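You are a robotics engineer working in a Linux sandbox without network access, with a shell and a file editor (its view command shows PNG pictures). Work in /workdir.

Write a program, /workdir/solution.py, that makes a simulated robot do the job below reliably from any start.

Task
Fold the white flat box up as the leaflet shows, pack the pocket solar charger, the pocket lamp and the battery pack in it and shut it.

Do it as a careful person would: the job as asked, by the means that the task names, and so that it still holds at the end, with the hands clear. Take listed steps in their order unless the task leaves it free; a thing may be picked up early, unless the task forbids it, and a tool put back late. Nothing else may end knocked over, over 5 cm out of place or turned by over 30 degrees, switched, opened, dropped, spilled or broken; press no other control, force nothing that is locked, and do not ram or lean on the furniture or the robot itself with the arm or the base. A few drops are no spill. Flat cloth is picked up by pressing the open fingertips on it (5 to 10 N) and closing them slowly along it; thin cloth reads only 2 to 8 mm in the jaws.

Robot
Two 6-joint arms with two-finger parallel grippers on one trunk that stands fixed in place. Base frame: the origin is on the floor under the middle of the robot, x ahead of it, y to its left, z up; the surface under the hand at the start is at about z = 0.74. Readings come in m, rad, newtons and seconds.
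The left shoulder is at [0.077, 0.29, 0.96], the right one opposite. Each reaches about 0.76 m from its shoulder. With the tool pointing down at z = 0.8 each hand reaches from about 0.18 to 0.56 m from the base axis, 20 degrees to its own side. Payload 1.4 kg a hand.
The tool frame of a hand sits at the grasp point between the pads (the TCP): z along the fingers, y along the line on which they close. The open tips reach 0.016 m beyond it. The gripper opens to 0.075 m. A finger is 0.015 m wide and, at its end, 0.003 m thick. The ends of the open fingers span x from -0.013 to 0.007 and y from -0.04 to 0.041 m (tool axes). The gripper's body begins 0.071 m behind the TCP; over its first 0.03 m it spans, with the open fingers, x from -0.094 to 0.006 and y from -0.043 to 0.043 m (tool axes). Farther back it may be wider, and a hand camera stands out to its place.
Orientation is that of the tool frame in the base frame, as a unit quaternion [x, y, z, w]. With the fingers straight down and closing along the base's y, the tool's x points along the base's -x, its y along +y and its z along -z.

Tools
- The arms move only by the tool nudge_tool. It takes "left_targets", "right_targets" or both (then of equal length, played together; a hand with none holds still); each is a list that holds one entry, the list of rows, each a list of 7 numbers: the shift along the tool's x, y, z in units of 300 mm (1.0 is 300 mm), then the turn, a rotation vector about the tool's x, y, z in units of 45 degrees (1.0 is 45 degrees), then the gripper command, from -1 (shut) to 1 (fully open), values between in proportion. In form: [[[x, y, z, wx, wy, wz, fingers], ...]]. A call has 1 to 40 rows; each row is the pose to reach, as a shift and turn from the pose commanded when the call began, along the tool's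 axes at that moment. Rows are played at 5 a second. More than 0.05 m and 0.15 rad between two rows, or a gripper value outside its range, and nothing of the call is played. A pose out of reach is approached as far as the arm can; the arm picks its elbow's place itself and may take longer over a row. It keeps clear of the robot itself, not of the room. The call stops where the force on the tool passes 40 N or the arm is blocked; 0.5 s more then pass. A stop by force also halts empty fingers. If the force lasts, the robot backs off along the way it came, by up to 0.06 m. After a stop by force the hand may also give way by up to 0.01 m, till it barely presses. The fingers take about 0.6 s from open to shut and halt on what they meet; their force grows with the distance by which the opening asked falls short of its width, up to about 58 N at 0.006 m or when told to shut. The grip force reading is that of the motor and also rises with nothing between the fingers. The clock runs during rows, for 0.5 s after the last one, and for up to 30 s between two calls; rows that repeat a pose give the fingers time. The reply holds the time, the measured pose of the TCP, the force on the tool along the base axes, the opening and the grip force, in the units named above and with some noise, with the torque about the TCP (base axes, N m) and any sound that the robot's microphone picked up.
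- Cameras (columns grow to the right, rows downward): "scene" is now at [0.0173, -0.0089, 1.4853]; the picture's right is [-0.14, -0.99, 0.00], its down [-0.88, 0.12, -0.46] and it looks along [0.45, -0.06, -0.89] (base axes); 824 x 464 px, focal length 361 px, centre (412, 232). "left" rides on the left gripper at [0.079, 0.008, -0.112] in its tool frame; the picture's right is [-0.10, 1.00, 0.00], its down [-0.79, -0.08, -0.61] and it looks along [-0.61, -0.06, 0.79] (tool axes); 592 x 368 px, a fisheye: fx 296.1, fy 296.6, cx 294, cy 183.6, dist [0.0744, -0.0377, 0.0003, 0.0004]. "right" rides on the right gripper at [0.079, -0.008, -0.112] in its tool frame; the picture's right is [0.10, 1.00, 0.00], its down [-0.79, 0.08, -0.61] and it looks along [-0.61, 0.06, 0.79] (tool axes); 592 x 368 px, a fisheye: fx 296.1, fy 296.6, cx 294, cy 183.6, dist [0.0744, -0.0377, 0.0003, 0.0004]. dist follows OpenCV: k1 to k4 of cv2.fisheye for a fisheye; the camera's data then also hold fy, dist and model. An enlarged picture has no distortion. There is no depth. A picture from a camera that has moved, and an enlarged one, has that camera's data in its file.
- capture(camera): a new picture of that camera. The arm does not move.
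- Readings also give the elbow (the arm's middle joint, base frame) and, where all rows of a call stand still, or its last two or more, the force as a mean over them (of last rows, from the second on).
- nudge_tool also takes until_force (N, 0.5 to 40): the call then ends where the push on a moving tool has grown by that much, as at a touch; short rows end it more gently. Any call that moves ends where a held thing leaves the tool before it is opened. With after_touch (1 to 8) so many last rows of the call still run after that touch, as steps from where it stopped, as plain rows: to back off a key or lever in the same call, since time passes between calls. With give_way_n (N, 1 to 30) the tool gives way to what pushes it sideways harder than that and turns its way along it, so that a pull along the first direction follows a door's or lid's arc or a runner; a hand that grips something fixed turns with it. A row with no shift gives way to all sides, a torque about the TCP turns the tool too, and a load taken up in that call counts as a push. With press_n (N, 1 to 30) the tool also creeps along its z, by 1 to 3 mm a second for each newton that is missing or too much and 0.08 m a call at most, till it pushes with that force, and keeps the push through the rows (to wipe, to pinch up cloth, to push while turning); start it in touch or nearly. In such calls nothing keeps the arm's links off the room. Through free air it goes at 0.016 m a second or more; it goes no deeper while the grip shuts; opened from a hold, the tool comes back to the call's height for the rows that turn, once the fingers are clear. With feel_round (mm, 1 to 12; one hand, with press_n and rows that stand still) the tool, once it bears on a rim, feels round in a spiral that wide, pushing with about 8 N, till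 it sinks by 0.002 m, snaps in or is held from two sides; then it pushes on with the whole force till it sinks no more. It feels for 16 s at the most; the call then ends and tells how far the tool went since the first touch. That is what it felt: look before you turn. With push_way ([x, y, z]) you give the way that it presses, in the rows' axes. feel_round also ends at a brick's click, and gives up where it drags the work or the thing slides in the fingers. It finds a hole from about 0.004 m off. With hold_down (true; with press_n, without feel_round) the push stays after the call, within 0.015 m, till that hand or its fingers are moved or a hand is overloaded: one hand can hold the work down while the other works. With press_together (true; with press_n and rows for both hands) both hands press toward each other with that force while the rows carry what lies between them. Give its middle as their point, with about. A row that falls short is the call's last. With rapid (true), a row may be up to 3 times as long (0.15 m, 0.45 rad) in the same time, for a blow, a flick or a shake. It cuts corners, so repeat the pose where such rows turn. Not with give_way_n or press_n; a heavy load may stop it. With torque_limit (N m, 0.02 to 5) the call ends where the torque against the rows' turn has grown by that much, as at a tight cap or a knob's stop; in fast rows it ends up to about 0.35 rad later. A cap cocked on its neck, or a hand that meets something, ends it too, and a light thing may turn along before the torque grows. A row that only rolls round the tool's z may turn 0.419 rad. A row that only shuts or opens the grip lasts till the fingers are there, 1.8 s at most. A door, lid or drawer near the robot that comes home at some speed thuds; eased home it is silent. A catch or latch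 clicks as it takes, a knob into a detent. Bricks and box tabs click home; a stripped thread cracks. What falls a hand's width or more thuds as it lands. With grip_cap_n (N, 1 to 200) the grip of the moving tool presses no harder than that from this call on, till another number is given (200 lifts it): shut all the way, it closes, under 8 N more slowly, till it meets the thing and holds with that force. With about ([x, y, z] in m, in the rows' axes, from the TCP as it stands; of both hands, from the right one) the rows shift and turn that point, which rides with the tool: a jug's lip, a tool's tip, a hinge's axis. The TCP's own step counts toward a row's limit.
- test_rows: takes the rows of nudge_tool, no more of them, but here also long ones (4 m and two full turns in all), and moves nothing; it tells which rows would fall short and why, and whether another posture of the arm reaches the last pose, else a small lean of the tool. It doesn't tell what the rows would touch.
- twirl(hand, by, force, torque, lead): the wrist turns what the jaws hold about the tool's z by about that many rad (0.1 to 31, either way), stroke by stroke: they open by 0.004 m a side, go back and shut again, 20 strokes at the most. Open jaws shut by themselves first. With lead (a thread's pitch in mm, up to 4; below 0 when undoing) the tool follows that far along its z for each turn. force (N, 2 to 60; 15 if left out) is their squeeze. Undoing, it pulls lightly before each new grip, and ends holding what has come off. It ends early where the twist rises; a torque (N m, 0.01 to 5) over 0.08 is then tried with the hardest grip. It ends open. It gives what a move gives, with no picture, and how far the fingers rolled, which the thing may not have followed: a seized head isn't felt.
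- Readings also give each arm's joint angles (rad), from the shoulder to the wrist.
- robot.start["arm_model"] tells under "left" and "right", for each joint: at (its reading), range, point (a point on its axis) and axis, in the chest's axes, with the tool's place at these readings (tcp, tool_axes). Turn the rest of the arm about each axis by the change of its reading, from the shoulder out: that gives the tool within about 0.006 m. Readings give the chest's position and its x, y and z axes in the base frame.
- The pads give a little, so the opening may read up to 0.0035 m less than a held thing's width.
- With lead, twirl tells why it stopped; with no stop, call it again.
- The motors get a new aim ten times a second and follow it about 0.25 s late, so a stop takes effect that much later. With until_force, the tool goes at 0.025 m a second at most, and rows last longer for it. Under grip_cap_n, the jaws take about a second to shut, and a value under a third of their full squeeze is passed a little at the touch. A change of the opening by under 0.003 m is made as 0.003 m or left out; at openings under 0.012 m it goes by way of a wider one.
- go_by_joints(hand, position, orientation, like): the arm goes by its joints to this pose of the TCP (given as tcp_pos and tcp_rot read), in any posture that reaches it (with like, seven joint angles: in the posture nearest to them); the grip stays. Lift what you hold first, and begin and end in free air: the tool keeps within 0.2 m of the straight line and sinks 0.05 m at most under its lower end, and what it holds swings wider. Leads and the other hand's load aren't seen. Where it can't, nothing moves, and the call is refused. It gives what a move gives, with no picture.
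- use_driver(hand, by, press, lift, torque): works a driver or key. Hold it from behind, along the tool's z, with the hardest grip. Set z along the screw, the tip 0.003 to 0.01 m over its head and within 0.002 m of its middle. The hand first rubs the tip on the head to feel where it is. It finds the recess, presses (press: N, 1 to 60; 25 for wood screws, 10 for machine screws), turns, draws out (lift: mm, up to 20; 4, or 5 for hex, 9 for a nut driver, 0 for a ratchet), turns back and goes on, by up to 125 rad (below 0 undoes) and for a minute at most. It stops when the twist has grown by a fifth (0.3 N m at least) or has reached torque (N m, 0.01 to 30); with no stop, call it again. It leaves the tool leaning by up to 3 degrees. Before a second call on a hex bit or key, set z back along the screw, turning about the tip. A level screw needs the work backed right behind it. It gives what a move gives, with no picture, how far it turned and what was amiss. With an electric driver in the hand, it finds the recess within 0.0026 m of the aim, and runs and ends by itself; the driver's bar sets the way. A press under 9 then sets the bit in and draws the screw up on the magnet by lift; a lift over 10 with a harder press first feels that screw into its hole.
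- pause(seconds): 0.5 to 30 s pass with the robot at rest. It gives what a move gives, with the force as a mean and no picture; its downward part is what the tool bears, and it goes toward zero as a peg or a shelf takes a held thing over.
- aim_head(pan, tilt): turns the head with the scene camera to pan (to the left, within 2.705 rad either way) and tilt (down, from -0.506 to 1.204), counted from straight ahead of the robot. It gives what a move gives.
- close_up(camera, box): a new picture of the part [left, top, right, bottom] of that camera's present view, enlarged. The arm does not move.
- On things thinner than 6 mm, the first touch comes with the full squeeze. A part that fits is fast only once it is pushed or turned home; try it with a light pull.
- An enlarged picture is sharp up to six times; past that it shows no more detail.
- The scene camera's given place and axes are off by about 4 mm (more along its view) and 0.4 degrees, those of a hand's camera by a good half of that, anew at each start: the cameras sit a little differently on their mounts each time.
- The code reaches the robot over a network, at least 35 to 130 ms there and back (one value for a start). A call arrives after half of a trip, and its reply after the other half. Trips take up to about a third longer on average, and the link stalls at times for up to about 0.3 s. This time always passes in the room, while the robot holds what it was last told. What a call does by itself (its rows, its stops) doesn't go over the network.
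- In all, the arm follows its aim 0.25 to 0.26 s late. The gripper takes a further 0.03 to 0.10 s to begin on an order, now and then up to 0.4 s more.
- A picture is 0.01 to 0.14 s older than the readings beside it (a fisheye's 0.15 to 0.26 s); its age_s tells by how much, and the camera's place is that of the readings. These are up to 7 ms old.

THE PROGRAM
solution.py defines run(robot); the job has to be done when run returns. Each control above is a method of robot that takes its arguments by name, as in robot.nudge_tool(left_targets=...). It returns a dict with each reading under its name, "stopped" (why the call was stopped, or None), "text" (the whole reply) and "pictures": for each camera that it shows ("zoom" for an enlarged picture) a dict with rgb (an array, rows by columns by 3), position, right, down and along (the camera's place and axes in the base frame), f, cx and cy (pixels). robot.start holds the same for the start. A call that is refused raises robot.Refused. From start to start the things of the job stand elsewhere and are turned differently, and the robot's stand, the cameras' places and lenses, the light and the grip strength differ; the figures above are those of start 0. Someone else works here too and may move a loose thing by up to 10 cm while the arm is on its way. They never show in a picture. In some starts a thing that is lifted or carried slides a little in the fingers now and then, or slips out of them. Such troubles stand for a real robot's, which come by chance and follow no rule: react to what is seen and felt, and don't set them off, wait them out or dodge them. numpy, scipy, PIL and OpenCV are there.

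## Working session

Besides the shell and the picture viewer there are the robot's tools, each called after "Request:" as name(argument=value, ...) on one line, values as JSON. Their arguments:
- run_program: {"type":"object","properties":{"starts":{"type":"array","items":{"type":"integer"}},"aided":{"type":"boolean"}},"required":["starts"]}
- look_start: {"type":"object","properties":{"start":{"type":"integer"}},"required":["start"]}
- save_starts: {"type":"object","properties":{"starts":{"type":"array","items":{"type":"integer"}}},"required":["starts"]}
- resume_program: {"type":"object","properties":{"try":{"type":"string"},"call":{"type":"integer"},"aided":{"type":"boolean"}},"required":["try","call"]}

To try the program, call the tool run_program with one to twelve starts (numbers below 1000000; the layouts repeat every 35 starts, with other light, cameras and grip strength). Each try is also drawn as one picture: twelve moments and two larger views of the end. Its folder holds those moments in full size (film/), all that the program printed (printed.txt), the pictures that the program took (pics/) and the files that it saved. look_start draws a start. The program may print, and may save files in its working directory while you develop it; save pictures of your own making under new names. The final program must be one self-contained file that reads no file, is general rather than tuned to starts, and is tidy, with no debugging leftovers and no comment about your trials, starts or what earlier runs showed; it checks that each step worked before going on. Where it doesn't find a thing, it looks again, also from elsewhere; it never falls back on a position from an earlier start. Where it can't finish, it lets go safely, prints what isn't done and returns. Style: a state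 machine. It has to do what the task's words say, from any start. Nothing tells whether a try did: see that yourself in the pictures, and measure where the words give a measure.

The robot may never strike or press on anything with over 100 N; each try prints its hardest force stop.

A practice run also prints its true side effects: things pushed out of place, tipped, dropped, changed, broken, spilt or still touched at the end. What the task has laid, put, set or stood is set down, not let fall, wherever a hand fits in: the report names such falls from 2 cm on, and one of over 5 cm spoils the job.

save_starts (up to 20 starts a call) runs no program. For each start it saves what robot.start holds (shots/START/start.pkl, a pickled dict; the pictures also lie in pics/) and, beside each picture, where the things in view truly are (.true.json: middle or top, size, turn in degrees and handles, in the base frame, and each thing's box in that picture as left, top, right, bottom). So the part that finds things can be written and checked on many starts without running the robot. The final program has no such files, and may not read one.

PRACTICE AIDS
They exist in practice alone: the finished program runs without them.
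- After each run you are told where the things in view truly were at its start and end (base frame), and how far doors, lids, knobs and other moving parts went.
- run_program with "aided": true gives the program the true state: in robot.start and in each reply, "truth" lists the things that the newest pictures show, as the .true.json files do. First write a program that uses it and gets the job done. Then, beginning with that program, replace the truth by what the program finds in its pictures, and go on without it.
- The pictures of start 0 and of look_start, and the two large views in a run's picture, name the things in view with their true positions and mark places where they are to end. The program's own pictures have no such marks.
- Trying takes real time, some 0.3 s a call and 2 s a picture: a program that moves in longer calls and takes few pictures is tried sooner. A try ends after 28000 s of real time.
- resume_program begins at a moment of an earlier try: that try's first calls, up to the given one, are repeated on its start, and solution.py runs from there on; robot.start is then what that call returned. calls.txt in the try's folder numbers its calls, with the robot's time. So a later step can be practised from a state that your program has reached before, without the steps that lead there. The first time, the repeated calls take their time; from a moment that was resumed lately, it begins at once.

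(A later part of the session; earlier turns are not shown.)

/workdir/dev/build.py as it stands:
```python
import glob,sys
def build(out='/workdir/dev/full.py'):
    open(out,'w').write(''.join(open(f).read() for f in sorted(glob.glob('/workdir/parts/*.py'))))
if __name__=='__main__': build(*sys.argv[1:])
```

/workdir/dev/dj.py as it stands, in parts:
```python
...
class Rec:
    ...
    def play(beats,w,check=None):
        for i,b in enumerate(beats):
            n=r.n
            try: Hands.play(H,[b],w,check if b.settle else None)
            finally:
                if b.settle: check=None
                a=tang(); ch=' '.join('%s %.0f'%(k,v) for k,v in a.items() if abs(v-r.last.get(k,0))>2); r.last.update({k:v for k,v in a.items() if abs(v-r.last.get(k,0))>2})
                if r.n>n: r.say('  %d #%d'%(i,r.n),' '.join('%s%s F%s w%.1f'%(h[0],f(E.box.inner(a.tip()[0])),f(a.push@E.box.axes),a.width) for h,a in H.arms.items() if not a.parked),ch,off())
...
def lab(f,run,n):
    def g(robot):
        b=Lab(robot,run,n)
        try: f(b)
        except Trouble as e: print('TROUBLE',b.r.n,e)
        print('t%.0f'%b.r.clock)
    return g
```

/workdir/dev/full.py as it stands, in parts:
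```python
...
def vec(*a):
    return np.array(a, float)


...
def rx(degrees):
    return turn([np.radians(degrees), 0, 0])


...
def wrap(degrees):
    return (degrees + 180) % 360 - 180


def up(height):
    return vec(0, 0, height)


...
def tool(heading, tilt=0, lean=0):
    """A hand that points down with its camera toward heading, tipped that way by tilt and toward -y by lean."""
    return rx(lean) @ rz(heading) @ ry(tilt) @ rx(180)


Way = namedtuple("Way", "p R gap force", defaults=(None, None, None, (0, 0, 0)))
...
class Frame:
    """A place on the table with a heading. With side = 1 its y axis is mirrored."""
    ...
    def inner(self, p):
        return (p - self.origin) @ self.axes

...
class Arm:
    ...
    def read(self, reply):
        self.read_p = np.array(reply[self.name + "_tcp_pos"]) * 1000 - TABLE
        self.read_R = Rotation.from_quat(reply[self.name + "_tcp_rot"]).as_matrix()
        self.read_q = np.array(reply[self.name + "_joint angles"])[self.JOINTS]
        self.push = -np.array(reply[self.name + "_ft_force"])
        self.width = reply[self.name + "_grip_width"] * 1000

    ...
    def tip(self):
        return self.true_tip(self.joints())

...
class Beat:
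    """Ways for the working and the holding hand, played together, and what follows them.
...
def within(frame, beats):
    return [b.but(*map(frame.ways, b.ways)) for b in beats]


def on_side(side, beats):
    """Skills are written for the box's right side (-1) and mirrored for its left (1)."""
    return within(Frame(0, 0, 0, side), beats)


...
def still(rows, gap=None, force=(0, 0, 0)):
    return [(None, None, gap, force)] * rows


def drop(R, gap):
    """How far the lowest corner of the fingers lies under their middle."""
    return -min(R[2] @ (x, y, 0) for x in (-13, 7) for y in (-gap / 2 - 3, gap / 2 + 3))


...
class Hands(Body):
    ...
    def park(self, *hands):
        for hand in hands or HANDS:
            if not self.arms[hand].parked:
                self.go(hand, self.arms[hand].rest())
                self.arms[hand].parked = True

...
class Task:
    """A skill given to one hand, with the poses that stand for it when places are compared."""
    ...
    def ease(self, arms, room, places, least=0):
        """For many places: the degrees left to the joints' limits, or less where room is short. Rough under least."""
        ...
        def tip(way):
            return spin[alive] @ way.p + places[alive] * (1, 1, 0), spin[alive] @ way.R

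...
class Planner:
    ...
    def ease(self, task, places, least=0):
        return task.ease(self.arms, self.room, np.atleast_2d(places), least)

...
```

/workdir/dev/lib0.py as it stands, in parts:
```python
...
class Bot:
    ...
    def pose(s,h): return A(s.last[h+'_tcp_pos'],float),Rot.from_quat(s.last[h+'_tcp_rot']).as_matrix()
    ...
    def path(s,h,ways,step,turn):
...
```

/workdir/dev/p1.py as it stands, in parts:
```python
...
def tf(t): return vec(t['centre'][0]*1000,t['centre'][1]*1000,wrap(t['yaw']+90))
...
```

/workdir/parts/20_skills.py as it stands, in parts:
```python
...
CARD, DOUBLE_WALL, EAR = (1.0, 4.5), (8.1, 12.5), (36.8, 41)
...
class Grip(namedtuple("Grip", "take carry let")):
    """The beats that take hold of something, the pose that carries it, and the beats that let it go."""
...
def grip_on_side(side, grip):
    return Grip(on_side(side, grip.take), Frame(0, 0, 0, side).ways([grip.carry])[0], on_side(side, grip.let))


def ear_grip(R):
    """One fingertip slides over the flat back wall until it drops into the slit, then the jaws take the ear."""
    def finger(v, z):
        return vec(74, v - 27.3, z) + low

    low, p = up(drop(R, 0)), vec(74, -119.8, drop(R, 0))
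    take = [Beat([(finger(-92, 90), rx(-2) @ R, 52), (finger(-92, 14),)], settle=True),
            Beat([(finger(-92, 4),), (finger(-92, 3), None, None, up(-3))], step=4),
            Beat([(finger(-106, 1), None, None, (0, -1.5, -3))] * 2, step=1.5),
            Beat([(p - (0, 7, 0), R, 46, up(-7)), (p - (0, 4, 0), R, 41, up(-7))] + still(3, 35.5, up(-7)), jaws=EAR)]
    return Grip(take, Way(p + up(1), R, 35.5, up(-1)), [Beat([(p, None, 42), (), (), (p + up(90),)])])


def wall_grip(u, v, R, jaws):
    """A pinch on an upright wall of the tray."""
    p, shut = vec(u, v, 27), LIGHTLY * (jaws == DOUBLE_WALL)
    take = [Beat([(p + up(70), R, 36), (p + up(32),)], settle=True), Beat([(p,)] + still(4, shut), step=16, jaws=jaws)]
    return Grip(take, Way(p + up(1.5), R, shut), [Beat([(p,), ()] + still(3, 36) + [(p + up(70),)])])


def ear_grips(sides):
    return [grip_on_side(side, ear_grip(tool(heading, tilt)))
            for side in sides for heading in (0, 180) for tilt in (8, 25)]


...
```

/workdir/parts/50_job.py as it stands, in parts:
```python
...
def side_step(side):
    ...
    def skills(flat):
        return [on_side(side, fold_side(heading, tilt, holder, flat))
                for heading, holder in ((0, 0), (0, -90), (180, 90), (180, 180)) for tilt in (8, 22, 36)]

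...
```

View /workdir/pics/a.png

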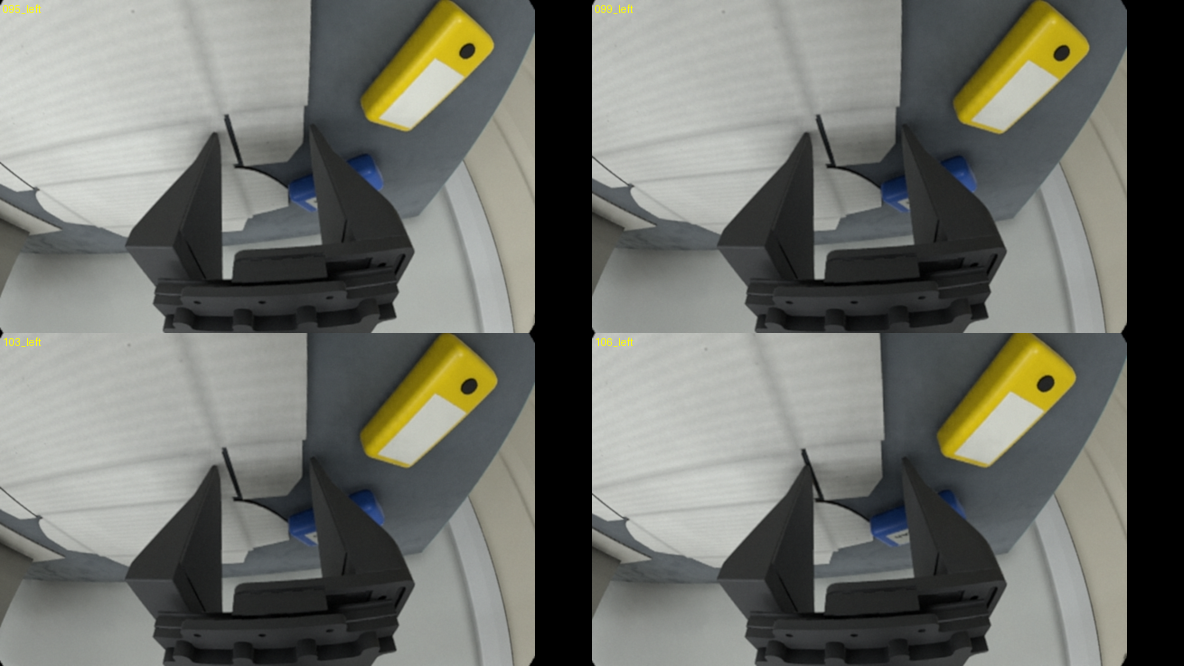

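```bash
cd /workdir; python3 - <<'E'
import cv2,numpy as np
ims=[cv2.resize(cv2.imread('runs/114_start106/pics/%03d_left.png'%n)[95:205,190:370],None,fx=3.6,fy=3.6,interpolation=cv2.INTER_CUBIC) for n in (95,99,103,106)]
cv2.imwrite('pics/a.png',np.vstack([np.hstack(ims[:2]),np.hstack(ims[2:])]))
E
cat runs/114_start106/calls.txt | tail -22 | cut -c1-200; cat dev/hz.py
```

```text
65 106.8 s nudge_tool
66 107.8 s nudge_tool
67 108.0 s capture
68 114.0 s nudge_tool
69 114.1 s close_up
70 114.4 s close_up
71 119.5 s nudge_tool
72 120.8 s nudge_tool
73 121.6 s nudge_tool
74 122.4 s nudge_tool
75 123.8 s nudge_tool
76 123.9 s capture
77 125.0 s nudge_tool
78 126.0 s nudge_tool
79 127.0 s nudge_tool
80 127.1 s capture
81 128.2 s nudge_tool
82 129.2 s nudge_tool
83 129.3 s capture
84 130.3 s nudge_tool
85 131.4 s nudge_tool
86 131.5 s capture
"""dev harness on top of parts/"""
import sys,os,pickle; sys.path.insert(0,'/workdir/dev')
from full import *
np.set_printoptions(precision=1,suppress=True,linewidth=200)
SHORT={'right side':'rs','left side':'ls','right front ear':'rfe','left front ear':'lfe','right back ear':'rbe','left back ear':'lbe','front wall':'fw','wall top':'wt','inner wall':'iw','back wall':'bw','lid':'lid','right lid wing':'rw','left lid wing':'lw','lid flap':'fl'}
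CAL={'left':vec(0.2,0.3,0.5,3.7,-0.4,-2.0, 19.7,2.2,-4.2, 0.8,-0.8,0),'right':vec(0.2,-0.1,0.5,0,0.9,-0.1, 3.6,1.4,-3.3, -0.1,-0.4,0)}
class NoRoom:
    def clearance(s,balls,push=0):
        b=balls[...,:17,:]; r=Arm.RADII[:17]
        return np.minimum((np.hypot(np.maximum(b[...,0]-170,0),np.maximum(b[...,2]-130,0))-r).min(-1)-2*push,2*(b[...,4:8,2].min(-1)-6))
class Dev(Hands):
    def __init__(s,robot,cal=True):
        Hands.__init__(s,robot); s.n=0; s.truth={}; s.note(robot.start); s.scene={k:v for k,v in robot.start['pictures']['scene'].items() if k!='rgb'}
        s.room=NoRoom()
        for h,a in s.arms.items():
            c=CAL[h]*cal; a.errors[:12]=np.r_[np.radians(c[:6]),c[6:9],np.radians(c[9:])]; a.restart()
        s.find()
    def note(s,r):
        for t in r.get('truth') or []: s.truth[t['name'].replace('white flat box ','')]=t
    def call(s,name,**kw):
        r=Hands.call(s,name,**kw); s.n+=1; s.note(r); s.clock=r.get('clock',0)
        if r.get('stopped'): print(' STOP',s.n,r['stopped'][:90])
        for l in r['text'].split('\n'):
            if any(k in l.lower() for k in('click','sound','thud','out of reach')): print(' TEXT',l[:200])
        return r
    def find(s):
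        t=s.truth['white flat box']; s.box=Frame(t['centre'][0]*1000,t['centre'][1]*1000,wrap(t['yaw']+90))
    def item(s,name):
        t=s.truth[name]; return Frame(t['centre'][0]*1000,t['centre'][1]*1000,wrap(t['yaw']+90))
    def ang(s,*keys):
        a={SHORT[k]:t['now'] for k,t in s.truth.items() if k in SHORT}
        return ' '.join('%s %.0f'%(k,a[k]) for k in (keys or a) if k in a and (keys or abs(a[k])>1))
    def rep(s,tag='',*keys):
        t=s.truth['white flat box']; f=lambda v:'(%.0f %.0f %.0f)'%tuple(v); d=s.box.inner(vec(*t['centre'])*1000-TABLE); dy=wrap(t['yaw']+90-s.box.pose[2])
        mvd='' if abs(d[:2]).max()<1.5 and not t['tilt'] and abs(dy)<0.6 else 'box %s %.0f %s'%(f(d),dy,t['tilt'])
        print(tag,'t%.0f'%s.clock,' '.join('%s%s F%s w%.1f'%(h[0],f(s.box.inner(a.tip()[0])),f(a.push@s.box.axes),a.width) for h,a in s.arms.items() if not a.parked),s.ang(*keys),mvd)
    def do(s,beats,hand,side=-1,v=True,keys=()):
        for i,b in enumerate(within(s.box,on_side(side,beats))):
            try: s.play([b],hand)
            finally:
                if v: s.rep(' %d'%i,*keys)
    def look(s,half=170,at=(20,0,20)):
        c=s.scene; d=(s.box.outer(at)+TABLE)/1000-c['position']; z=d@c['along']; u=c['cx']+c['f']*(d@c['right'])/z; v=c['cy']+c['f']*(d@c['down'])/z
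        hh=c['f']*half/1000/z; hw=hh*824/464; u=np.clip(u,hw,824-hw); v=np.clip(v,hh,464-hh)
        return s.call('close_up',camera='scene',box=[int(u-hw),int(v-hh),int(u+hw),int(v+hh)])
    def ck(s,name):
        os.makedirs('ck',exist_ok=True); pickle.dump({k:v for k,v in s.__dict__.items() if k!='robot'},open('ck/%s.pkl'%name,'wb')); print('CK',name,'call',s.n)
def unpack(cls,ck):
    b=cls.__new__(cls); b.__dict__.update(pickle.load(open('/workdir/runs/%s.pkl'%ck.replace(':','/ck/'),'rb')))
    for h,a in b.arms.items(): a.side=1 if h=='left' else -1
    return b
def exp(f,ck=None):
    def run(robot):
        if ck: b=unpack(Dev,ck); b.robot=robot
        else: b=Dev(robot)
        try: f(b)
        except Trouble as e: print('TROUBLE at call',b.n,e); b.look()
    return run
class FakeRobot:
    """follows the commands exactly"""
    class Refused(Exception): pass
    def __init__(s,start): s.start=start
def dry(f,ck=None,shot=28):
    import json
    class Dry(Dev):
        def call(s,name,**kw): return {'text':'','stopped':None}
        def find(s):
            if not hasattr(s,'box'): Dev.find(s)
        def rep(s,*a): pass
        def ck(s,*a): pass
        def settle(s,h): s.rows=getattr(s,'rows',0)+7
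        def play(s,beats,w):
            for b in beats: b.jaws=None
            Dev.play(s,beats,w)
        def move(s,ways,step=45):
            path={}
            for h,w in ways.items():
                a=s.arms[h]; cmds,st=a.plan(w,step); a.aim,a.q,a.heading=st; a.told=cmds[-1][:2]; a.gap=a.width=cmds[-1][2]
                a.read_p,a.read_R=a.chain(a.q)[:2]; a.read_q=a.q; path[h]=cmds
            s.n+=1; n=max(map(len,path.values())); S={}; s.rows=getattr(s,'rows',0)+n+3
            for h,a in s.arms.items():
                c=path.get(h) or [(*a.told,0)]; c=c+c[-1:]*(n-len(c)); R=np.array([x[1] for x in c]); p=np.array([x[0] for x in c])+R@TIP
                q,m,co=a.posture(p,R); S[h]=a.balls(p,R,40,co); x=s.room.clearance(S[h]).min()
                if h in path and (m.min()<4 or x<5): print('  ! call',s.n,h,'margin %.0f x %.0f'%(m.min(),x),p[m.argmin()],np.degrees(q[m.argmin()]))
            d=apart(S['left'],S['right']).min()
            if d<25: print('  ! call',s.n,'arms %.0f'%d)
    if ck: b=unpack(Dry,ck)
    else:
        st=pickle.load(open('/workdir/shots/%d/start.pkl'%shot,'rb')); st['truth']=json.load(open('/workdir/shots/%d/pics/000_scene.true.json'%shot))['things']; b=Dry(FakeRobot(st))
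    try: f(b)
    except Trouble as e: print('TROUBLE after call',b.n,e)
    print('dry end',b.n,'seconds',b.rows/5)
def both(name,f,ck=None):
    if name=='__main__': dry(f,ck)
    return exp(f,ck)
WIDTH={'pocket solar charger':48,'pocket lamp':34,'battery pack':38}
def carry(b,name,to,tilt,back,hand):
    g=item_grip(WIDTH[name],tilt,back); F=b.item(name)
    b.play(within(F,g.take),hand); T=Frame(*to); b.move({hand:F.ways([g.carry])+T.ways([g.carry])}); b.play(within(T,g.let),hand); b.arms[hand].parked=True
def haul(b,g,to,hand):
    b.play(within(b.box,g.take),hand); a=b.box.pose; d=vec(*to)-a; d[2]=wrap(d[2]); n=int(max(np.hypot(*d[:2])/20,abs(d[2])/6))+1
    b.move({hand:[Frame(*(a+d*k/n)).ways([g.carry])[0] for k in range(n+1)]}); b.box=Frame(*to); b.play(within(b.box,g.let),hand); b.rep('hauled'); b.find()
def choose(b,tasks,at=None):
    P=(b.box.pose if at is None else vec(*at))[None]
    e={k:Task(*t).ease(b.arms,b.room,P)[0] for k,t in tasks.items()}; k=max(e,key=e.get); print('choose',k,'%.0f'%e[k]); return tasks[k]
def move_to(b,grips,to):
    a=b.box.pose; d=vec(*to)-a; d[2]=wrap(d[2]); P=np.array([a+d*k/6 for k in range(7)])
    e={(i,h):Task(g.take+g.let,h).ease(b.arms,b.room,P).min() for i,g in enumerate(grips) for h in HANDS}; k=max(e,key=e.get); print('grip',k,'%.0f'%e[k])
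    haul(b,grips[k[0]],to,k[1]); b.park(); b.look(); b.find()
def step(b,tasks,*keys,v=True):
    beats,h=choose(b,tasks); b.do(beats,h,keys=keys,v=v); b.park(); b.look(); b.rep('end'); b.find()
def ears(side): return {(h,u,hd,t,tl):(on_side(side,fold_ears(grip_on_side(1,wall_grip(u,-97,tool(hd,t),CARD)),{-1:0,1:0},tl)),h) for h in HANDS for u in (-25,25) for hd in (0,180) for t in (5,28) for tl in (5,18)}
def fronts(): return {(s,h,gh,gt,t,ph,pt):(on_side(s,roll_front(wall_grip(20,-97,tool(gh,gt),CARD),t,tool(ph,pt))),h) for s in (-1,1) for h in HANDS for gh in (0,) for gt in (5,28) for t in (-5,8,20) for ph,pt in ((-90,5),(90,5),(-90,14))}
def locks(): return {(h,hd,t,l):(lock_front(tool(hd,t,l)),h) for h in HANDS for hd,t in ((180,0),(0,0),(0,20)) for l in (-25,0,25)}
def wings(side): return {(h,gv,gh,gt,hd,t):(on_side(side,fold_edge(wall_grip(-53,gv,tool(gh,gt),DOUBLE_WALL),Frame(165,-92,0),102,hd,t)),h) for h in HANDS for gv in (-60,) for gh in (90,-90) for gt in (5,28) for hd in (0,180) for t in (5,20,35)}
def flaps(): return {(h,gv,gh,gt,hd,t):(fold_edge(wall_grip(-53,gv,tool(gh,gt),DOUBLE_WALL),Frame(204.6,0,90),140,hd,t),h) for h in HANDS for gv in (-60,60) for gh in (90,-90) for gt in (5,28) for hd in (0,180) for t in (5,20,35)}

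def shuts(ts=(10,25),prs=(-13,13),pls=(22,35)): return {(s,h,t,pr,pl):(on_side(s,shut_lid(78,t,pr,pl)),h) for s in (-1,1) for h in HANDS for t in ts for pr in prs for pl in pls}
SLOT={'pocket solar charger':-51,'pocket lamp':5,'battery pack':56}
def pack(b,name):
    F=b.item(name); best=None
    for h in HANDS:
        for tilt in (0,10):
            for back in (0,1):
                for flip in (0,180):
                    g=item_grip(WIDTH[name],tilt,back); T=Frame(*b.box.outer((8,SLOT[name],0))[:2],b.box.pose[2]+flip)
                    e=min(Task(g.take,h).ease(b.arms,b.room,F.pose[None])[0],Task(g.take,h).ease(b.arms,b.room,T.pose[None])[0])-tilt/5
                    if best is None or e>best[0]: best=e,h,tilt,back,flip,g,T
    e,h,tilt,back,flip,g,T=best; print('pack',name,best[:5])
    b.play(within(F,g.take),h); b.rep('took'); high=g.carry._replace(p=g.carry.p+up(55))
    b.move({h:F.ways([high])}); b.move({h:b.route(h,T.ways([high])[0],85)}); b.settle([h])
    b.play(within(T,g.let),h); b.rep('put'); b.arms[h].parked=True
```

View /workdir/pics/a.png

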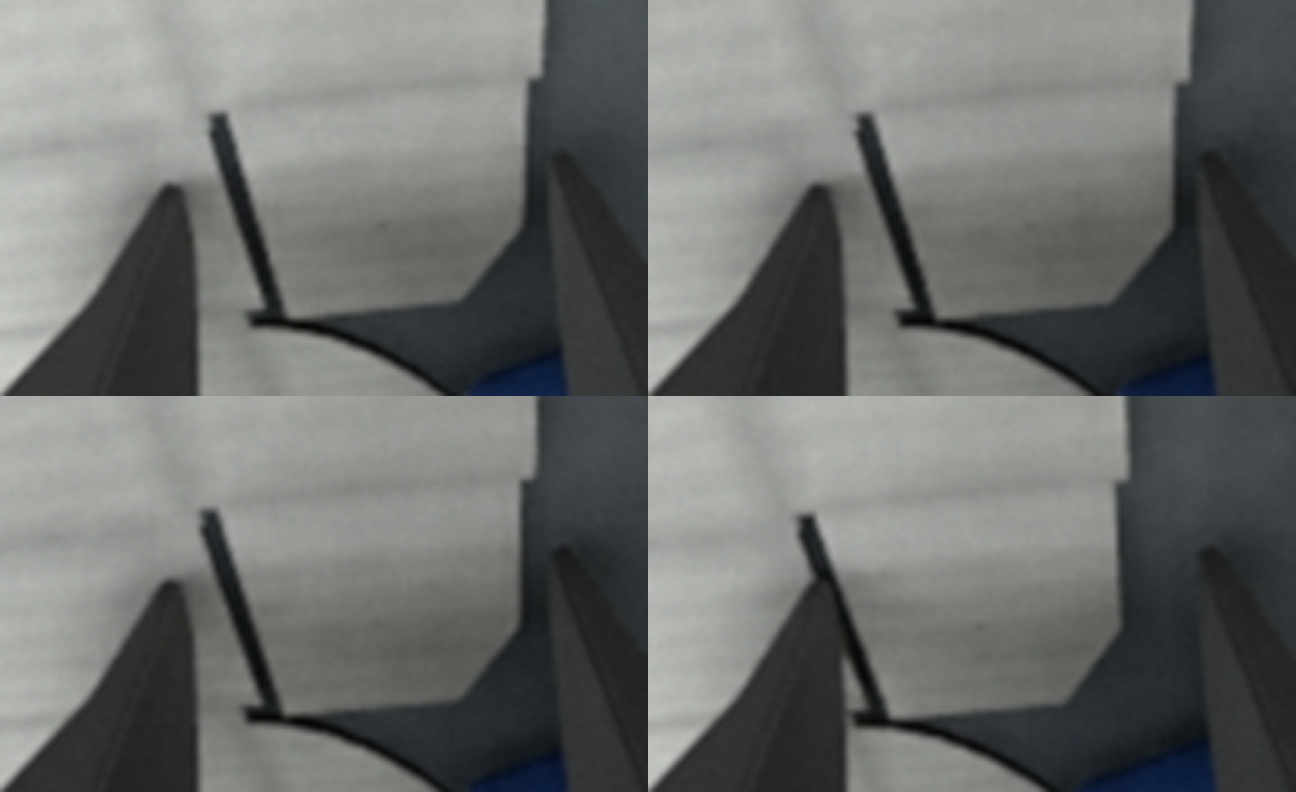

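```bash
cd /workdir; cat > solution.py <<'E'
import sys; sys.path.insert(0,'/workdir/dev')
from dj import *
def grip(R,g):
    low=up(drop(R,0))
    def outer(v,z,lean,gap,force=(0,0,0)): return vec(74,v,z)+low+rx(lean)@vec(0,gap/2,0),rx(lean)@R,gap,force
    p=vec(74,-119.8,0)+low
    return [Beat([outer(-147,40,8,g),outer(-147,12,8,g)],settle=True),
      Beat([outer(-147,2,8,g),outer(-147,0,8,g,up(-1.5))],step=4),
      Beat([outer(-136,0,8,g,(0,1.5,-1.5))],step=3),
      Beat([outer(-136,0,4,g,(0,1,-4)),outer(-136,0,1.5,g,(0,0.5,-7)),outer(-136,0,-1,g,(0,0,-8))]+still(1,g,up(-8))),
      Beat(still(3,35.5,up(-7))),
      Beat([(p,R,35.5),(p,None,42),(),(),(p+up(40),)])]
def f(b):
    for hand,side,R in (('left',1,tool(180,22)),):
      for k,g in enumerate((40,39,41,39.5,40.5,41.5,38.5)):
        out=[]
        for i,beat in enumerate(within(b.E.box,on_side(side,grip(R,g)))):
            b.H.play([beat],hand); a=b.H.arms[hand]; q=b.E.box.inner(a.tip()[0]); t=b.r.truth['white flat box']; d=b.E.box.inner((tf(t)+b.r.bias)*(1,1,0))
            if i: out.append('(%.0f %.1f w%.1f b%.0f)'%(q[1],q[2],a.width,d[1]))
        print(g,*out); b.E.box=Frame(*(tf(b.r.truth['white flat box'])+b.r.bias))
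run=lab(f,'113_start106',70)
E
python3 -c "import solution"
```

```text
(no output)
```

Request:
resume_program(try="113_start106", call=70, aided=true)

```text
start 106: the program ran to its end; ended at 192 s after 57 calls; force stops 0; side effects: none; picture: runs/115_start106/film.png
truly, at the start (base frame, m): white flat box middle [0.478, -0.026, 0.741], turned -96.0 degrees; pocket solar charger middle [0.323, 0.115, 0.748], turned -90.0 degrees; white flat box inside top [0.48, -0.026, 0.743], turned -96.0 degrees; pocket lamp middle [0.53, 0.168, 0.749], turned -122.0 degrees; battery pack middle [0.634, 0.125, 0.749], turned -158.0 degrees; white flat box right front ear middle [0.384, -0.135, 0.741], turned to -0.0 degrees (shut 90.0, open 0.0); white flat box inner wall middle [0.349, -0.011, 0.741], turned to -0.0 degrees (shut 90.0, open 0.0); white flat box wall top middle [0.374, -0.014, 0.741], turned to -0.0 degrees (shut 90.0, open 0.0); white flat box front wall middle [0.4, -0.017, 0.741], turned to -0.0 degrees (shut 90.0, open 0.0); white flat box right side middle [0.465, -0.144, 0.741], turned to 0.0 degrees (shut 90.0, open 0.0); white flat box left front ear middle [0.41, 0.102, 0.741], turned to -0.0 degrees (shut 90.0, open 0.0); white flat box right back ear middle [0.543, -0.153, 0.741], turned to 0.0 degrees (shut 90.0, open 0.0); white flat box back wall middle [0.557, -0.035, 0.741], turned to -0.0 degrees (shut 90.0, open 0.0); white flat box left side middle [0.492, 0.093, 0.741], turned to 0.0 degrees (shut 90.0, open 0.0); white flat box right lid wing middle [0.621, -0.151, 0.741], turned to 0.0 degrees (shut 90.0, open 0.0); white flat box left back ear middle [0.57, 0.084, 0.741], turned to 0.0 degrees (shut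 90.0, open 0.0)
truly, at the end (base frame, m): white flat box middle [0.47, -0.061, 0.741], turned -98.0 degrees; pocket solar charger middle [0.323, 0.115, 0.748], turned -90.0 degrees; white flat box inside top [0.472, -0.061, 0.743], turned -98.0 degrees; pocket lamp middle [0.53, 0.168, 0.749], turned -122.0 degrees; battery pack middle [0.634, 0.125, 0.749], turned -158.0 degrees; white flat box left back ear middle [0.564, 0.046, 0.742], turned to -0.0 degrees (shut 90.0, open 0.0); white flat box left side middle [0.486, 0.057, 0.742], turned to 0.1 degrees (shut 90.0, open 0.0); white flat box left lid wing middle [0.639, 0.025, 0.742], turned to 0.0 degrees (shut 90.0, open 0.0); white flat box back wall middle [0.549, -0.072, 0.742], turned to 0.0 degrees (shut 90.0, open 0.0); white flat box lid middle [0.622, -0.082, 0.742], turned to -0.0 degrees (shut 90.0, open 0.0); white flat box left front ear middle [0.405, 0.068, 0.742], turned to 0.0 degrees (shut 90.0, open 0.0); white flat box front wall middle [0.391, -0.051, 0.742], turned to -0.0 degrees (shut 90.0, open 0.0); white flat box lid flap middle [0.691, -0.091, 0.742], turned to -0.0 degrees (shut 90.0, open 0.0); white flat box wall top middle [0.366, -0.047, 0.741], turned to 0.0 degrees (shut 90.0, open 0.0); white flat box inner wall middle [0.341, -0.044, 0.741], turned to 0.0 degrees (shut 90.0, open 0.0); white flat box right back ear middle [0.532, -0.19, 0.742], turned to 0.1 degrees (shut 90.0, open 0.0)
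truly, parts that move: white flat box right front ear turns from 90 (shut) to 0 (open) degrees: -0 at the start, -0 to -0 on the way, -0 at the end; white flat box inner wall turns from 90 (shut) to 0 (open) degrees: -0 at the start, -0 to -0 on the way, 0 at the end; white flat box wall top turns from 90 (shut) to 0 (open) degrees: -0 at the start, -0 to -0 on the way, 0 at the end; white flat box front wall turns from 90 (shut) to 0 (open) degrees: -0 at the start, -0 to -0 on the way, -0 at the end; white flat box right side turns from 90 (shut) to 0 (open) degrees: 0 at the start, 0 to 0 on the way, 0 at the end; white flat box left front ear turns from 90 (shut) to 0 (open) degrees: -0 at the start, -0 to 0.1 on the way, 0 at the end; white flat box right back ear turns from 90 (shut) to 0 (open) degrees: 0 at the start, 0 to 0.1 on the way, 0.1 at the end; white flat box back wall turns from 90 (shut) to 0 (open) degrees: -0 at the start, -0 to 0.1 on the way, 0 at the end
40 (127 2.3 w39.7 b-0) (114 2.9 w39.7 b-5) (117 -2.1 w39.7 b-5) (117 -1.8 w38.3 b-5) (122 44.2 w42.3 b-2)
39 (129 2.6 w39.4 b0) (111 2.5 w39.4 b-9) (113 -2.6 w39.4 b-8) (113 -2.1 w38.3 b-9) (118 41.1 w42.3 b-7)
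41 (128 2.3 w42.3 b0) (110 2.7 w42.3 b-7) (111 -0.3 w42.3 b-7) (113 0.6 w35.4 b-8) (120 42.0 w42.3 b-8)
39.5 (129 2.2 w39.4 b0) (114 2.3 w39.4 b-4) (116 -2.4 w39.4 b-4) (115 -2.3 w38.3 b-5) (120 40.0 w42.3 b-3)
40.5 (128 2.8 w39.4 b0) (110 2.4 w39.4 b-9) (112 -1.7 w39.4 b-8) (111 -1.8 w38.3 b-9) (118 40.3 w42.3 b-7)
41.5 (129 2.5 w42.3 b0) (112 3.6 w42.3 b-5) (113 0.0 w42.3 b-5) (114 0.6 w35.4 b-8) (120 43.4 w42.3 b-8)
38.5 (129 2.4 w38.3 b0) (119 2.7 w38.6 b0) (120 0.2 w38.3 b0) (119 1.0 w35.1 b0) (122 43.3 w42.3 b0)
t192
```

```bash
cd /workdir; cat > solution.py <<'E'
import sys; sys.path.insert(0,'/workdir/dev')
from dj import *
def grip(R,g):
    low=up(drop(R,0))
    def outer(v,z,lean,gap,force=(0,0,0)): return vec(74,v,z)+low+rx(lean)@vec(0,gap/2,0),rx(lean)@R,gap,force
    p=vec(74,-119.8,0)+low
    return [Beat([outer(-147,40,8,g),outer(-147,12,8,g)],settle=True),
      Beat([outer(-147,2,8,g),outer(-147,0,8,g,up(-1))],step=4),
      Beat([outer(-132,0,8,g,(0,1.5,-1))],step=3),
      Beat([outer(-131,0,4,g,(0,1,-4)),outer(-131,0,1.5,g,(0,0.5,-7)),outer(-131,0,-1,g,(0,0,-8))]+still(1,g,up(-8))),
      Beat(still(3,35.5,up(-7))),
      Beat([(p,R,35.5),(p,None,48),(),(),(p+up(40),)])]
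def f(b):
    for hand,side,R in (('left',1,tool(180,22)),):
      for k,g in enumerate((38.4,39,40,40.5,41,41.5,38,37.5)):
        out=[]
        for i,beat in enumerate(within(b.E.box,on_side(side,grip(R,g)))):
            b.H.play([beat],hand); a=b.H.arms[hand]; q=b.E.box.inner(a.tip()[0]); t=b.r.truth['white flat box']; d=b.E.box.inner((tf(t)+b.r.bias)*(1,1,0))
            if i>1: out.append('(%.0f %.1f w%.1f b%.0f)'%(q[1],q[2],a.width,d[1]))
        print(g,*out); b.E.box=Frame(*(tf(b.r.truth['white flat box'])+b.r.bias))
run=lab(f,'113_start106',70)
E
python3 -c "import solution"
```

```text
(no output)
```

Request:
resume_program(try="113_start106", call=70, aided=true)

```text
start 106: the program ran to its end; ended at 205 s after 65 calls; force stops 0; side effects: none; picture: runs/116_start106/film.png
truly, at the start (base frame, m): white flat box middle [0.478, -0.026, 0.741], turned -96.0 degrees; pocket solar charger middle [0.323, 0.115, 0.748], turned -90.0 degrees; white flat box inside top [0.48, -0.026, 0.743], turned -96.0 degrees; pocket lamp middle [0.53, 0.168, 0.749], turned -122.0 degrees; battery pack middle [0.634, 0.125, 0.749], turned -158.0 degrees; white flat box right front ear middle [0.384, -0.135, 0.741], turned to -0.0 degrees (shut 90.0, open 0.0); white flat box inner wall middle [0.349, -0.011, 0.741], turned to -0.0 degrees (shut 90.0, open 0.0); white flat box wall top middle [0.374, -0.014, 0.741], turned to -0.0 degrees (shut 90.0, open 0.0); white flat box front wall middle [0.4, -0.017, 0.741], turned to -0.0 degrees (shut 90.0, open 0.0); white flat box right side middle [0.465, -0.144, 0.741], turned to 0.0 degrees (shut 90.0, open 0.0); white flat box left front ear middle [0.41, 0.102, 0.741], turned to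 -0.0 degrees (shut 90.0, open 0.0); white flat box right back ear middle [0.543, -0.153, 0.741], turned to 0.0 degrees (shut 90.0, open 0.0); white flat box back wall middle [0.557, -0.035, 0.741], turned to -0.0 degrees (shut 90.0, open 0.0); white flat box left side middle [0.492, 0.093, 0.741], turned to 0.0 degrees (shut 90.0, open 0.0); white flat box right lid wing middle [0.621, -0.151, 0.741], turned to 0.0 degrees (shut 90.0, open 0.0); white flat box left back ear middle [0.57, 0.084, 0.741], turned to 0.0 degrees (shut 90.0, open 0.0)
truly, at the end (base frame, m): white flat box middle [0.466, -0.074, 0.742], turned -95.0 degrees; pocket solar charger middle [0.323, 0.115, 0.748], turned -90.0 degrees; white flat box inside top [0.467, -0.074, 0.743], turned -95.0 degrees; pocket lamp middle [0.53, 0.168, 0.749], turned -122.0 degrees; battery pack middle [0.634, 0.125, 0.749], turned -158.0 degrees; white flat box left back ear middle [0.555, 0.038, 0.742], turned to 0.0 degrees (shut 90.0, open 0.0); white flat box left side middle [0.476, 0.045, 0.742], turned to 0.1 degrees (shut 90.0, open 0.0); white flat box left lid wing middle [0.63, 0.02, 0.742], turned to 0.1 degrees (shut 90.0, open 0.0); white flat box back wall middle [0.545, -0.081, 0.742], turned to 0.0 degrees (shut 90.0, open 0.0); white flat box left front ear middle [0.395, 0.052, 0.742], turned to 0.0 degrees (shut 90.0, open 0.0); white flat box lid middle [0.618, -0.088, 0.742], turned to -0.0 degrees (shut 90.0, open 0.0); white flat box front wall middle [0.387, -0.067, 0.742], turned to 0.0 degrees (shut 90.0, open 0.0); white flat box lid flap middle [0.687, -0.094, 0.742], turned to -0.0 degrees (shut 90.0, open 0.0); white flat box wall top middle [0.361, -0.064, 0.742], turned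 to -0.0 degrees (shut 90.0, open 0.0); white flat box inner wall middle [0.336, -0.062, 0.742], turned to -0.0 degrees (shut 90.0, open 0.0); white flat box right back ear middle [0.533, -0.199, 0.742], turned to 0.1 degrees (shut 90.0, open 0.0)
truly, parts that move: white flat box right front ear turns from 90 (shut) to 0 (open) degrees: -0 at the start, -0 to -0 on the way, -0 at the end; white flat box inner wall turns from 90 (shut) to 0 (open) degrees: -0 at the start, -0 to -0 on the way, -0 at the end; white flat box wall top turns from 90 (shut) to 0 (open) degrees: -0 at the start, -0 to -0 on the way, -0 at the end; white flat box front wall turns from 90 (shut) to 0 (open) degrees: -0 at the start, -0 to -0 on the way, 0 at the end; white flat box right side turns from 90 (shut) to 0 (open) degrees: 0 at the start, 0 to 0 on the way, 0 at the end; white flat box left front ear turns from 90 (shut) to 0 (open) degrees: -0 at the start, -0 to -0 on the way, 0 at the end; white flat box right back ear turns from 90 (shut) to 0 (open) degrees: 0 at the start, 0 to 0.1 on the way, 0.1 at the end; white flat box back wall turns from 90 (shut) to 0 (open) degrees: -0 at the start, -0 to 0.1 on the way, 0 at the end
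38.4 (110 4.1 w38.9 b-9) (112 -0.1 w38.9 b-9) (112 0.6 w36.0 b-9) (123 42.9 w47.6 b-9)
39 (103 4.2 w38.6 b-15) (105 0.2 w38.6 b-15) (106 0.4 w35.7 b-15) (115 40.9 w47.6 b-15)
40 (107 4.7 w39.7 b-13) (109 -1.9 w39.7 b-13) (109 -1.8 w38.3 b-13) (119 44.6 w48.4 b-11)
40.5 (116 2.5 w40.6 b-2) (117 0.5 w40.6 b-2) (117 -1.2 w38.3 b-3) (121 40.4 w48.4 b-6)
41 (117 2.3 w41.5 b-1) (117 0.4 w41.5 b-2) (118 1.0 w35.4 b-3) (122 38.0 w48.4 b-3)
41.5 (103 8.1 w41.2 b0) (106 0.4 w41.2 b0) (106 0.6 w35.4 b0) (118 45.7 w48.1 b1)
38 (115 2.5 w38.3 b-5) (116 0.4 w38.0 b-5) (115 0.7 w35.1 b-5) (120 44.8 w48.1 b-5)
37.5 (119 2.0 w37.1 b-1) (119 0.4 w36.8 b-1) (119 0.8 w36.8 b-1) (123 38.2 w47.8 b-1)
t205
```

```bash
cd /workdir; cat > solution.py <<'E'
import sys; sys.path.insert(0,'/workdir/dev')
from dj import *
def grip(R,g,lean,push):
    low=up(drop(R,0))
    def outer(v,z,lean,gap,force=(0,0,0)): return vec(74,v,z)+low+rx(lean)@vec(0,gap/2,0),rx(lean)@R,gap,force
    p=vec(74,-119.8,0)+low
    return [Beat([outer(-147,40,8,g),outer(-147,12,8,g)],settle=True),
      Beat([outer(-147,2,8,g),outer(-147,0,8,g,up(-2))],step=4),
      Beat([outer(-133,0,8,g,(0,2,-2))],step=3),
      Beat([outer(-133,0,4,g,(0,1,-4)),outer(-133,0,lean,g,(0,0.5,-push))]),
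      Beat(still(7,35.5,(0,0.5,-push))),
      Beat(still(2,35.5,up(-7))),
      Beat([(p,R,35.5),(p,None,48),(),(),(p+up(40),)])]
def f(b):
    call=b.H.call; opt={}
    b.H.call=lambda name,**kw: call(name,**kw,**opt)
    for hand,side,R in (('left',1,tool(180,22)),):
      for k,(g,cap,lean,push) in enumerate(((43,7,0.5,6),(43,7,0.5,6),(43,5,0.5,4),(43,7,-1,6),(43,7,0.5,9),(41.5,7,0.5,6),(41.5,7,-1,6),(43,3,0.5,4))):
        out=[]
        for i,beat in enumerate(within(b.E.box,on_side(side,grip(R,g,lean,push)))):
            opt.clear()
            if i in (4,5): opt['grip_cap_n']=cap if i==4 else 200
            b.H.play([beat],hand); a=b.H.arms[hand]; q=b.E.box.inner(a.tip()[0]); t=b.r.truth['white flat box']; d=b.E.box.inner((tf(t)+b.r.bias)*(1,1,0))
            if 1<i<6: out.append('(%.0f %.1f w%.1f b%.0f)'%(q[1],q[2],a.width,d[1]))
        print(g,cap,lean,push,*out); b.E.box=Frame(*(tf(b.r.truth['white flat box'])+b.r.bias))
run=lab(f,'113_start106',70)
E
python3 -c "import solution"
```

```text
(no output)
```

Request:
resume_program(try="113_start106", call=70, aided=true)

```text
start 106: the program ran to its end; ended at 223 s after 73 calls; force stops 0; side effects: none; picture: runs/117_start106/film.png
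truly, at the start (base frame, m): white flat box middle [0.478, -0.026, 0.741], turned -96.0 degrees; pocket solar charger middle [0.323, 0.115, 0.748], turned -90.0 degrees; white flat box inside top [0.48, -0.026, 0.743], turned -96.0 degrees; pocket lamp middle [0.53, 0.168, 0.749], turned -122.0 degrees; battery pack middle [0.634, 0.125, 0.749], turned -158.0 degrees; white flat box right front ear middle [0.384, -0.135, 0.741], turned to -0.0 degrees (shut 90.0, open 0.0); white flat box inner wall middle [0.349, -0.011, 0.741], turned to -0.0 degrees (shut 90.0, open 0.0); white flat box wall top middle [0.374, -0.014, 0.741], turned to -0.0 degrees (shut 90.0, open 0.0); white flat box front wall middle [0.4, -0.017, 0.741], turned to -0.0 degrees (shut 90.0, open 0.0); white flat box right side middle [0.465, -0.144, 0.741], turned to 0.0 degrees (shut 90.0, open 0.0); white flat box left front ear middle [0.41, 0.102, 0.741], turned to -0.0 degrees (shut 90.0, open 0.0); white flat box right back ear middle [0.543, -0.153, 0.741], turned to 0.0 degrees (shut 90.0, open 0.0); white flat box back wall middle [0.557, -0.035, 0.741], turned to -0.0 degrees (shut 90.0, open 0.0); white flat box left side middle [0.492, 0.093, 0.741], turned to 0.0 degrees (shut 90.0, open 0.0); white flat box right lid wing middle [0.621, -0.151, 0.741], turned to 0.0 degrees (shut 90.0, open 0.0); white flat box left back ear middle [0.57, 0.084, 0.741], turned to 0.0 degrees (shut 90.0, open 0.0)
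truly, at the end (base frame, m): white flat box middle [0.469, -0.079, 0.742], turned -95.0 degrees; pocket solar charger middle [0.323, 0.115, 0.748], turned -90.0 degrees; white flat box inside top [0.47, -0.079, 0.743], turned -95.0 degrees; pocket lamp middle [0.53, 0.168, 0.749], turned -122.0 degrees; battery pack middle [0.634, 0.125, 0.749], turned -158.0 degrees; white flat box left back ear middle [0.557, 0.033, 0.742], turned to -0.0 degrees (shut 90.0, open 0.0); white flat box left side middle [0.479, 0.04, 0.742], turned to 0.4 degrees (shut 90.0, open 0.0); white flat box left lid wing middle [0.633, 0.016, 0.742], turned to 0.1 degrees (shut 90.0, open 0.0); white flat box back wall middle [0.548, -0.085, 0.742], turned to 0.0 degrees (shut 90.0, open 0.0); white flat box lid middle [0.621, -0.092, 0.742], turned to -0.0 degrees (shut 90.0, open 0.0); white flat box left front ear middle [0.397, 0.047, 0.742], turned to 0.0 degrees (shut 90.0, open 0.0); white flat box front wall middle [0.39, -0.072, 0.742], turned to 0.0 degrees (shut 90.0, open 0.0); white flat box lid flap middle [0.691, -0.098, 0.742], turned to -0.0 degrees (shut 90.0, open 0.0); white flat box wall top middle [0.364, -0.07, 0.742], turned to -0.0 degrees (shut 90.0, open 0.0); white flat box inner wall middle [0.338, -0.067, 0.742], turned to -0.0 degrees (shut 90.0, open 0.0); white flat box right back ear middle [0.537, -0.204, 0.742], turned to 0.1 degrees (shut 90.0, open 0.0)
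truly, parts that move: white flat box right front ear turns from 90 (shut) to 0 (open) degrees: -0 at the start, -0 to -0 on the way, -0 at the end; white flat box inner wall turns from 90 (shut) to 0 (open) degrees: -0 at the start, -0 to -0 on the way, -0 at the end; white flat box wall top turns from 90 (shut) to 0 (open) degrees: -0 at the start, -0 to -0 on the way, -0 at the end; white flat box front wall turns from 90 (shut) to 0 (open) degrees: -0 at the start, -0 to -0 on the way, 0 at the end; white flat box right side turns from 90 (shut) to 0 (open) degrees: 0 at the start, 0 to 0 on the way, 0 at the end; white flat box left front ear turns from 90 (shut) to 0 (open) degrees: -0 at the start, -0 to -0 on the way, 0 at the end; white flat box right back ear turns from 90 (shut) to 0 (open) degrees: 0 at the start, 0 to 0.1 on the way, 0.1 at the end; white flat box back wall turns from 90 (shut) to 0 (open) degrees: -0 at the start, -0 to 0.1 on the way, 0 at the end
43 7 0.5 6 (109 3.3 w42.9 b-8) (110 0.1 w42.9 b-8) (112 0.4 w36.5 b-9) (113 -0.5 w36.5 b-9)
43 7 0.5 6 (106 3.3 w43.2 b-11) (107 0.1 w42.9 b-11) (108 0.6 w34.5 b-13) (109 0.5 w34.5 b-13)
43 5 0.5 4 (107 3.4 w43.5 b-10) (108 1.2 w43.5 b-10) (109 1.6 w35.1 b-12) (111 0.6 w35.1 b-12)
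43 7 -1 6 (116 2.5 w43.2 b-1) (117 1.1 w42.9 b-1) (117 -1.1 w38.9 b-2) (118 -1.8 w38.3 b-2)
43 7 0.5 9 (114 3.2 w43.5 b-3) (114 0.3 w43.5 b-3) (116 -2.5 w38.6 b-4) (116 -1.4 w38.3 b-4)
41.5 7 0.5 6 (116 2.2 w41.5 b-2) (117 0.8 w41.5 b-2) (115 0.8 w34.2 b-2) (116 0.6 w34.2 b-2)
41.5 7 -1 6 (116 1.9 w41.5 b-2) (116 1.9 w41.2 b-2) (116 -0.1 w35.7 b-2) (116 -0.4 w35.7 b-2)
43 3 0.5 4 (115 2.9 w42.9 b-1) (116 1.4 w42.9 b-1) (116 0.2 w39.1 b-3) (116 -1.5 w38.3 b-3)
t223
```

```bash
cd /workdir; python3 - <<'E'
import re
s=open('parts/20_skills.py').read()
a=s.index('def ear_grip(R):'); b=s.index('def wall_grip(')
s=s[:a]+'''def ear_grip(R):
    """One fingertip pushes against the edge of the flat back ear, which puts the other just over the slit beside it."""
    def outer_finger(v, z, lean, force=(0, 0, 0)):
        return vec(74, v, z + drop(R, 0)) + rx(lean) @ vec(0, 20, 0), rx(lean) @ R, 40, force

    p = vec(74, -119.8, drop(R, 0))
    take = [Beat([outer_finger(-147, 90, 8), outer_finger(-147, 12, 8)], settle=True),
            Beat([outer_finger(-147, 2, 8), outer_finger(-147, 0, 8, up(-2.5))], step=4),
            Beat([outer_finger(-129, 0, 8, (0, 2, -2))], step=3),
            Beat([outer_finger(-129, 0, 4, (0, 1, -4)), outer_finger(-129, 0, 1.5, (0, 0.5, -7))]
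                 + [outer_finger(-129, 0, -1, up(-10))] * 3 + still(3, 35.5, up(-8)), jaws=EAR)]
    return Grip(take, Way(p + up(1), R, 35.5, up(-1)), [Beat([(p, None, 42), (), (), (p + up(90),)])])


'''+s[b:]
s=s.replace("for side in sides for heading in (0, 180) for tilt in (8, 25)]","for side in sides for heading in (0, 180) for tilt in (12, 28)]")
open('parts/20_skills.py','w').write(s)
s=open('parts/50_job.py').read()
s=s.replace("for tilt in (8, 22, 36)]","for tilt in (12, 24, 36)]")
open('parts/50_job.py','w').write(s)
E
python3 dev/build.py
cat > solution.py <<'E'
import sys; sys.path.insert(0,'/workdir/dev')
from dj import *
def f(b):
    for hand,side,hd,tilts in (('left',1,180,(12,24,36,12)),('right',-1,180,(12,24,36,12)),('left',1,0,(12,)),('right',-1,0,(12,))):
      for t in tilts:
        out=[]; g=grip_on_side(side,ear_grip(tool(hd,t))); e=b.j.planner.ease(Task(g.take,hand),b.E.box.pose)[0]
        if e<0: print('skip',hand,hd,t); continue
        for i,beat in enumerate(within(b.E.box,g.take+[Beat([g.carry,()])]+g.let)):
            beat.jaws=None
            b.H.play([beat],hand); a=b.H.arms[hand]; q=b.E.box.inner(a.tip()[0]); tr=b.r.truth['white flat box']; p=tf(tr)+b.r.bias; d=b.E.box.inner(p*(1,1,0))
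            if i in (2,3): out.append('(%.0f %.1f w%.1f b%.0f,%.0f)'%(q[1],q[2]-drop(tool(hd,t),0),a.width,d[1],wrap(p[2]-b.E.box.pose[2])))
        print(hand[0],hd,t,'e%.0f'%e,*out,'end %.0f %.0f %.0f'%(*d[:2],wrap(p[2]-b.E.box.pose[2]))); b.E.box=Frame(*p)
      b.H.park()
run=lab(f,'113_start106',70)
E
python3 -c "import solution"
```

```text
(no output)
```

Request:
resume_program(try="113_start106", call=70, aided=true)

```text
start 106: the program ran to its end; ended at 147 s after 18 calls; force stops 0; side effects: none; picture: runs/118_start106/film.png
truly, at the start (base frame, m): white flat box middle [0.478, -0.026, 0.741], turned -96.0 degrees; pocket solar charger middle [0.323, 0.115, 0.748], turned -90.0 degrees; white flat box inside top [0.48, -0.026, 0.743], turned -96.0 degrees; pocket lamp middle [0.53, 0.168, 0.749], turned -122.0 degrees; battery pack middle [0.634, 0.125, 0.749], turned -158.0 degrees; white flat box right front ear middle [0.384, -0.135, 0.741], turned to -0.0 degrees (shut 90.0, open 0.0); white flat box inner wall middle [0.349, -0.011, 0.741], turned to -0.0 degrees (shut 90.0, open 0.0); white flat box wall top middle [0.374, -0.014, 0.741], turned to -0.0 degrees (shut 90.0, open 0.0); white flat box front wall middle [0.4, -0.017, 0.741], turned to -0.0 degrees (shut 90.0, open 0.0); white flat box right side middle [0.465, -0.144, 0.741], turned to 0.0 degrees (shut 90.0, open 0.0); white flat box left front ear middle [0.41, 0.102, 0.741], turned to -0.0 degrees (shut 90.0, open 0.0); white flat box right back ear middle [0.543, -0.153, 0.741], turned to 0.0 degrees (shut 90.0, open 0.0); white flat box back wall middle [0.557, -0.035, 0.741], turned to -0.0 degrees (shut 90.0, open 0.0); white flat box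 left side middle [0.492, 0.093, 0.741], turned to 0.0 degrees (shut 90.0, open 0.0); white flat box right lid wing middle [0.621, -0.151, 0.741], turned to 0.0 degrees (shut 90.0, open 0.0); white flat box left back ear middle [0.57, 0.084, 0.741], turned to 0.0 degrees (shut 90.0, open 0.0)
truly, at the end (base frame, m): white flat box middle [0.484, -0.035, 0.742], turned -97.0 degrees; pocket solar charger middle [0.323, 0.115, 0.748], turned -90.0 degrees; white flat box inside top [0.486, -0.035, 0.743], turned -97.0 degrees; pocket lamp middle [0.53, 0.168, 0.749], turned -122.0 degrees; battery pack middle [0.634, 0.125, 0.749], turned -158.0 degrees; box leaflet middle [0.6, -0.429, 0.873], turned -83.0 degrees; white plug middle [0.447, -0.747, 0.746], turned 0.0 degrees; white flat box right front ear middle [0.389, -0.143, 0.742], turned to 0.1 degrees (shut 90.0, open 0.0); white flat box right side middle [0.47, -0.153, 0.742], turned to 0.2 degrees (shut 90.0, open 0.0)
truly, parts that move: white flat box right front ear turns from 90 (shut) to 0 (open) degrees: -0 at the start, -0 to 0.1 on the way, 0.1 at the end; white flat box inner wall turns from 90 (shut) to 0 (open) degrees: -0 at the start, -0 to -0 on the way, -0 at the end; white flat box wall top turns from 90 (shut) to 0 (open) degrees: -0 at the start, -0 to -0 on the way, -0 at the end; white flat box front wall turns from 90 (shut) to 0 (open) degrees: -0 at the start, -0 to -0 on the way, 0 at the end; white flat box right side turns from 90 (shut) to 0 (open) degrees: 0 at the start, 0 to 0.2 on the way, 0.2 at the end; white flat box left front ear turns from 90 (shut) to 0 (open) degrees: -0 at the start, -0 to 0.1 on the way, 0.1 at the end; white flat box right back ear turns from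 90 (shut) to 0 (open) degrees: 0 at the start, 0 to 0 on the way, 0 at the end; white flat box back wall turns from 90 (shut) to 0 (open) degrees: -0 at the start, -0 to -0 on the way, -0 at the end
skip left 180 12
l 180 24 e15 (104 0.1 w39.7 b-14,-1) (107 -5.1 w38.3 b-14,-1) end 4 -4 -1
l 180 36 e20 (102 -0.3 w39.4 b-17,0) (104 -5.4 w38.3 b-17,0) end 3 -5 0
skip left 180 12
skip right 180 12
skip right 180 24
skip right 180 36
skip right 180 12
skip left 0 12
skip right 0 12
t147
```

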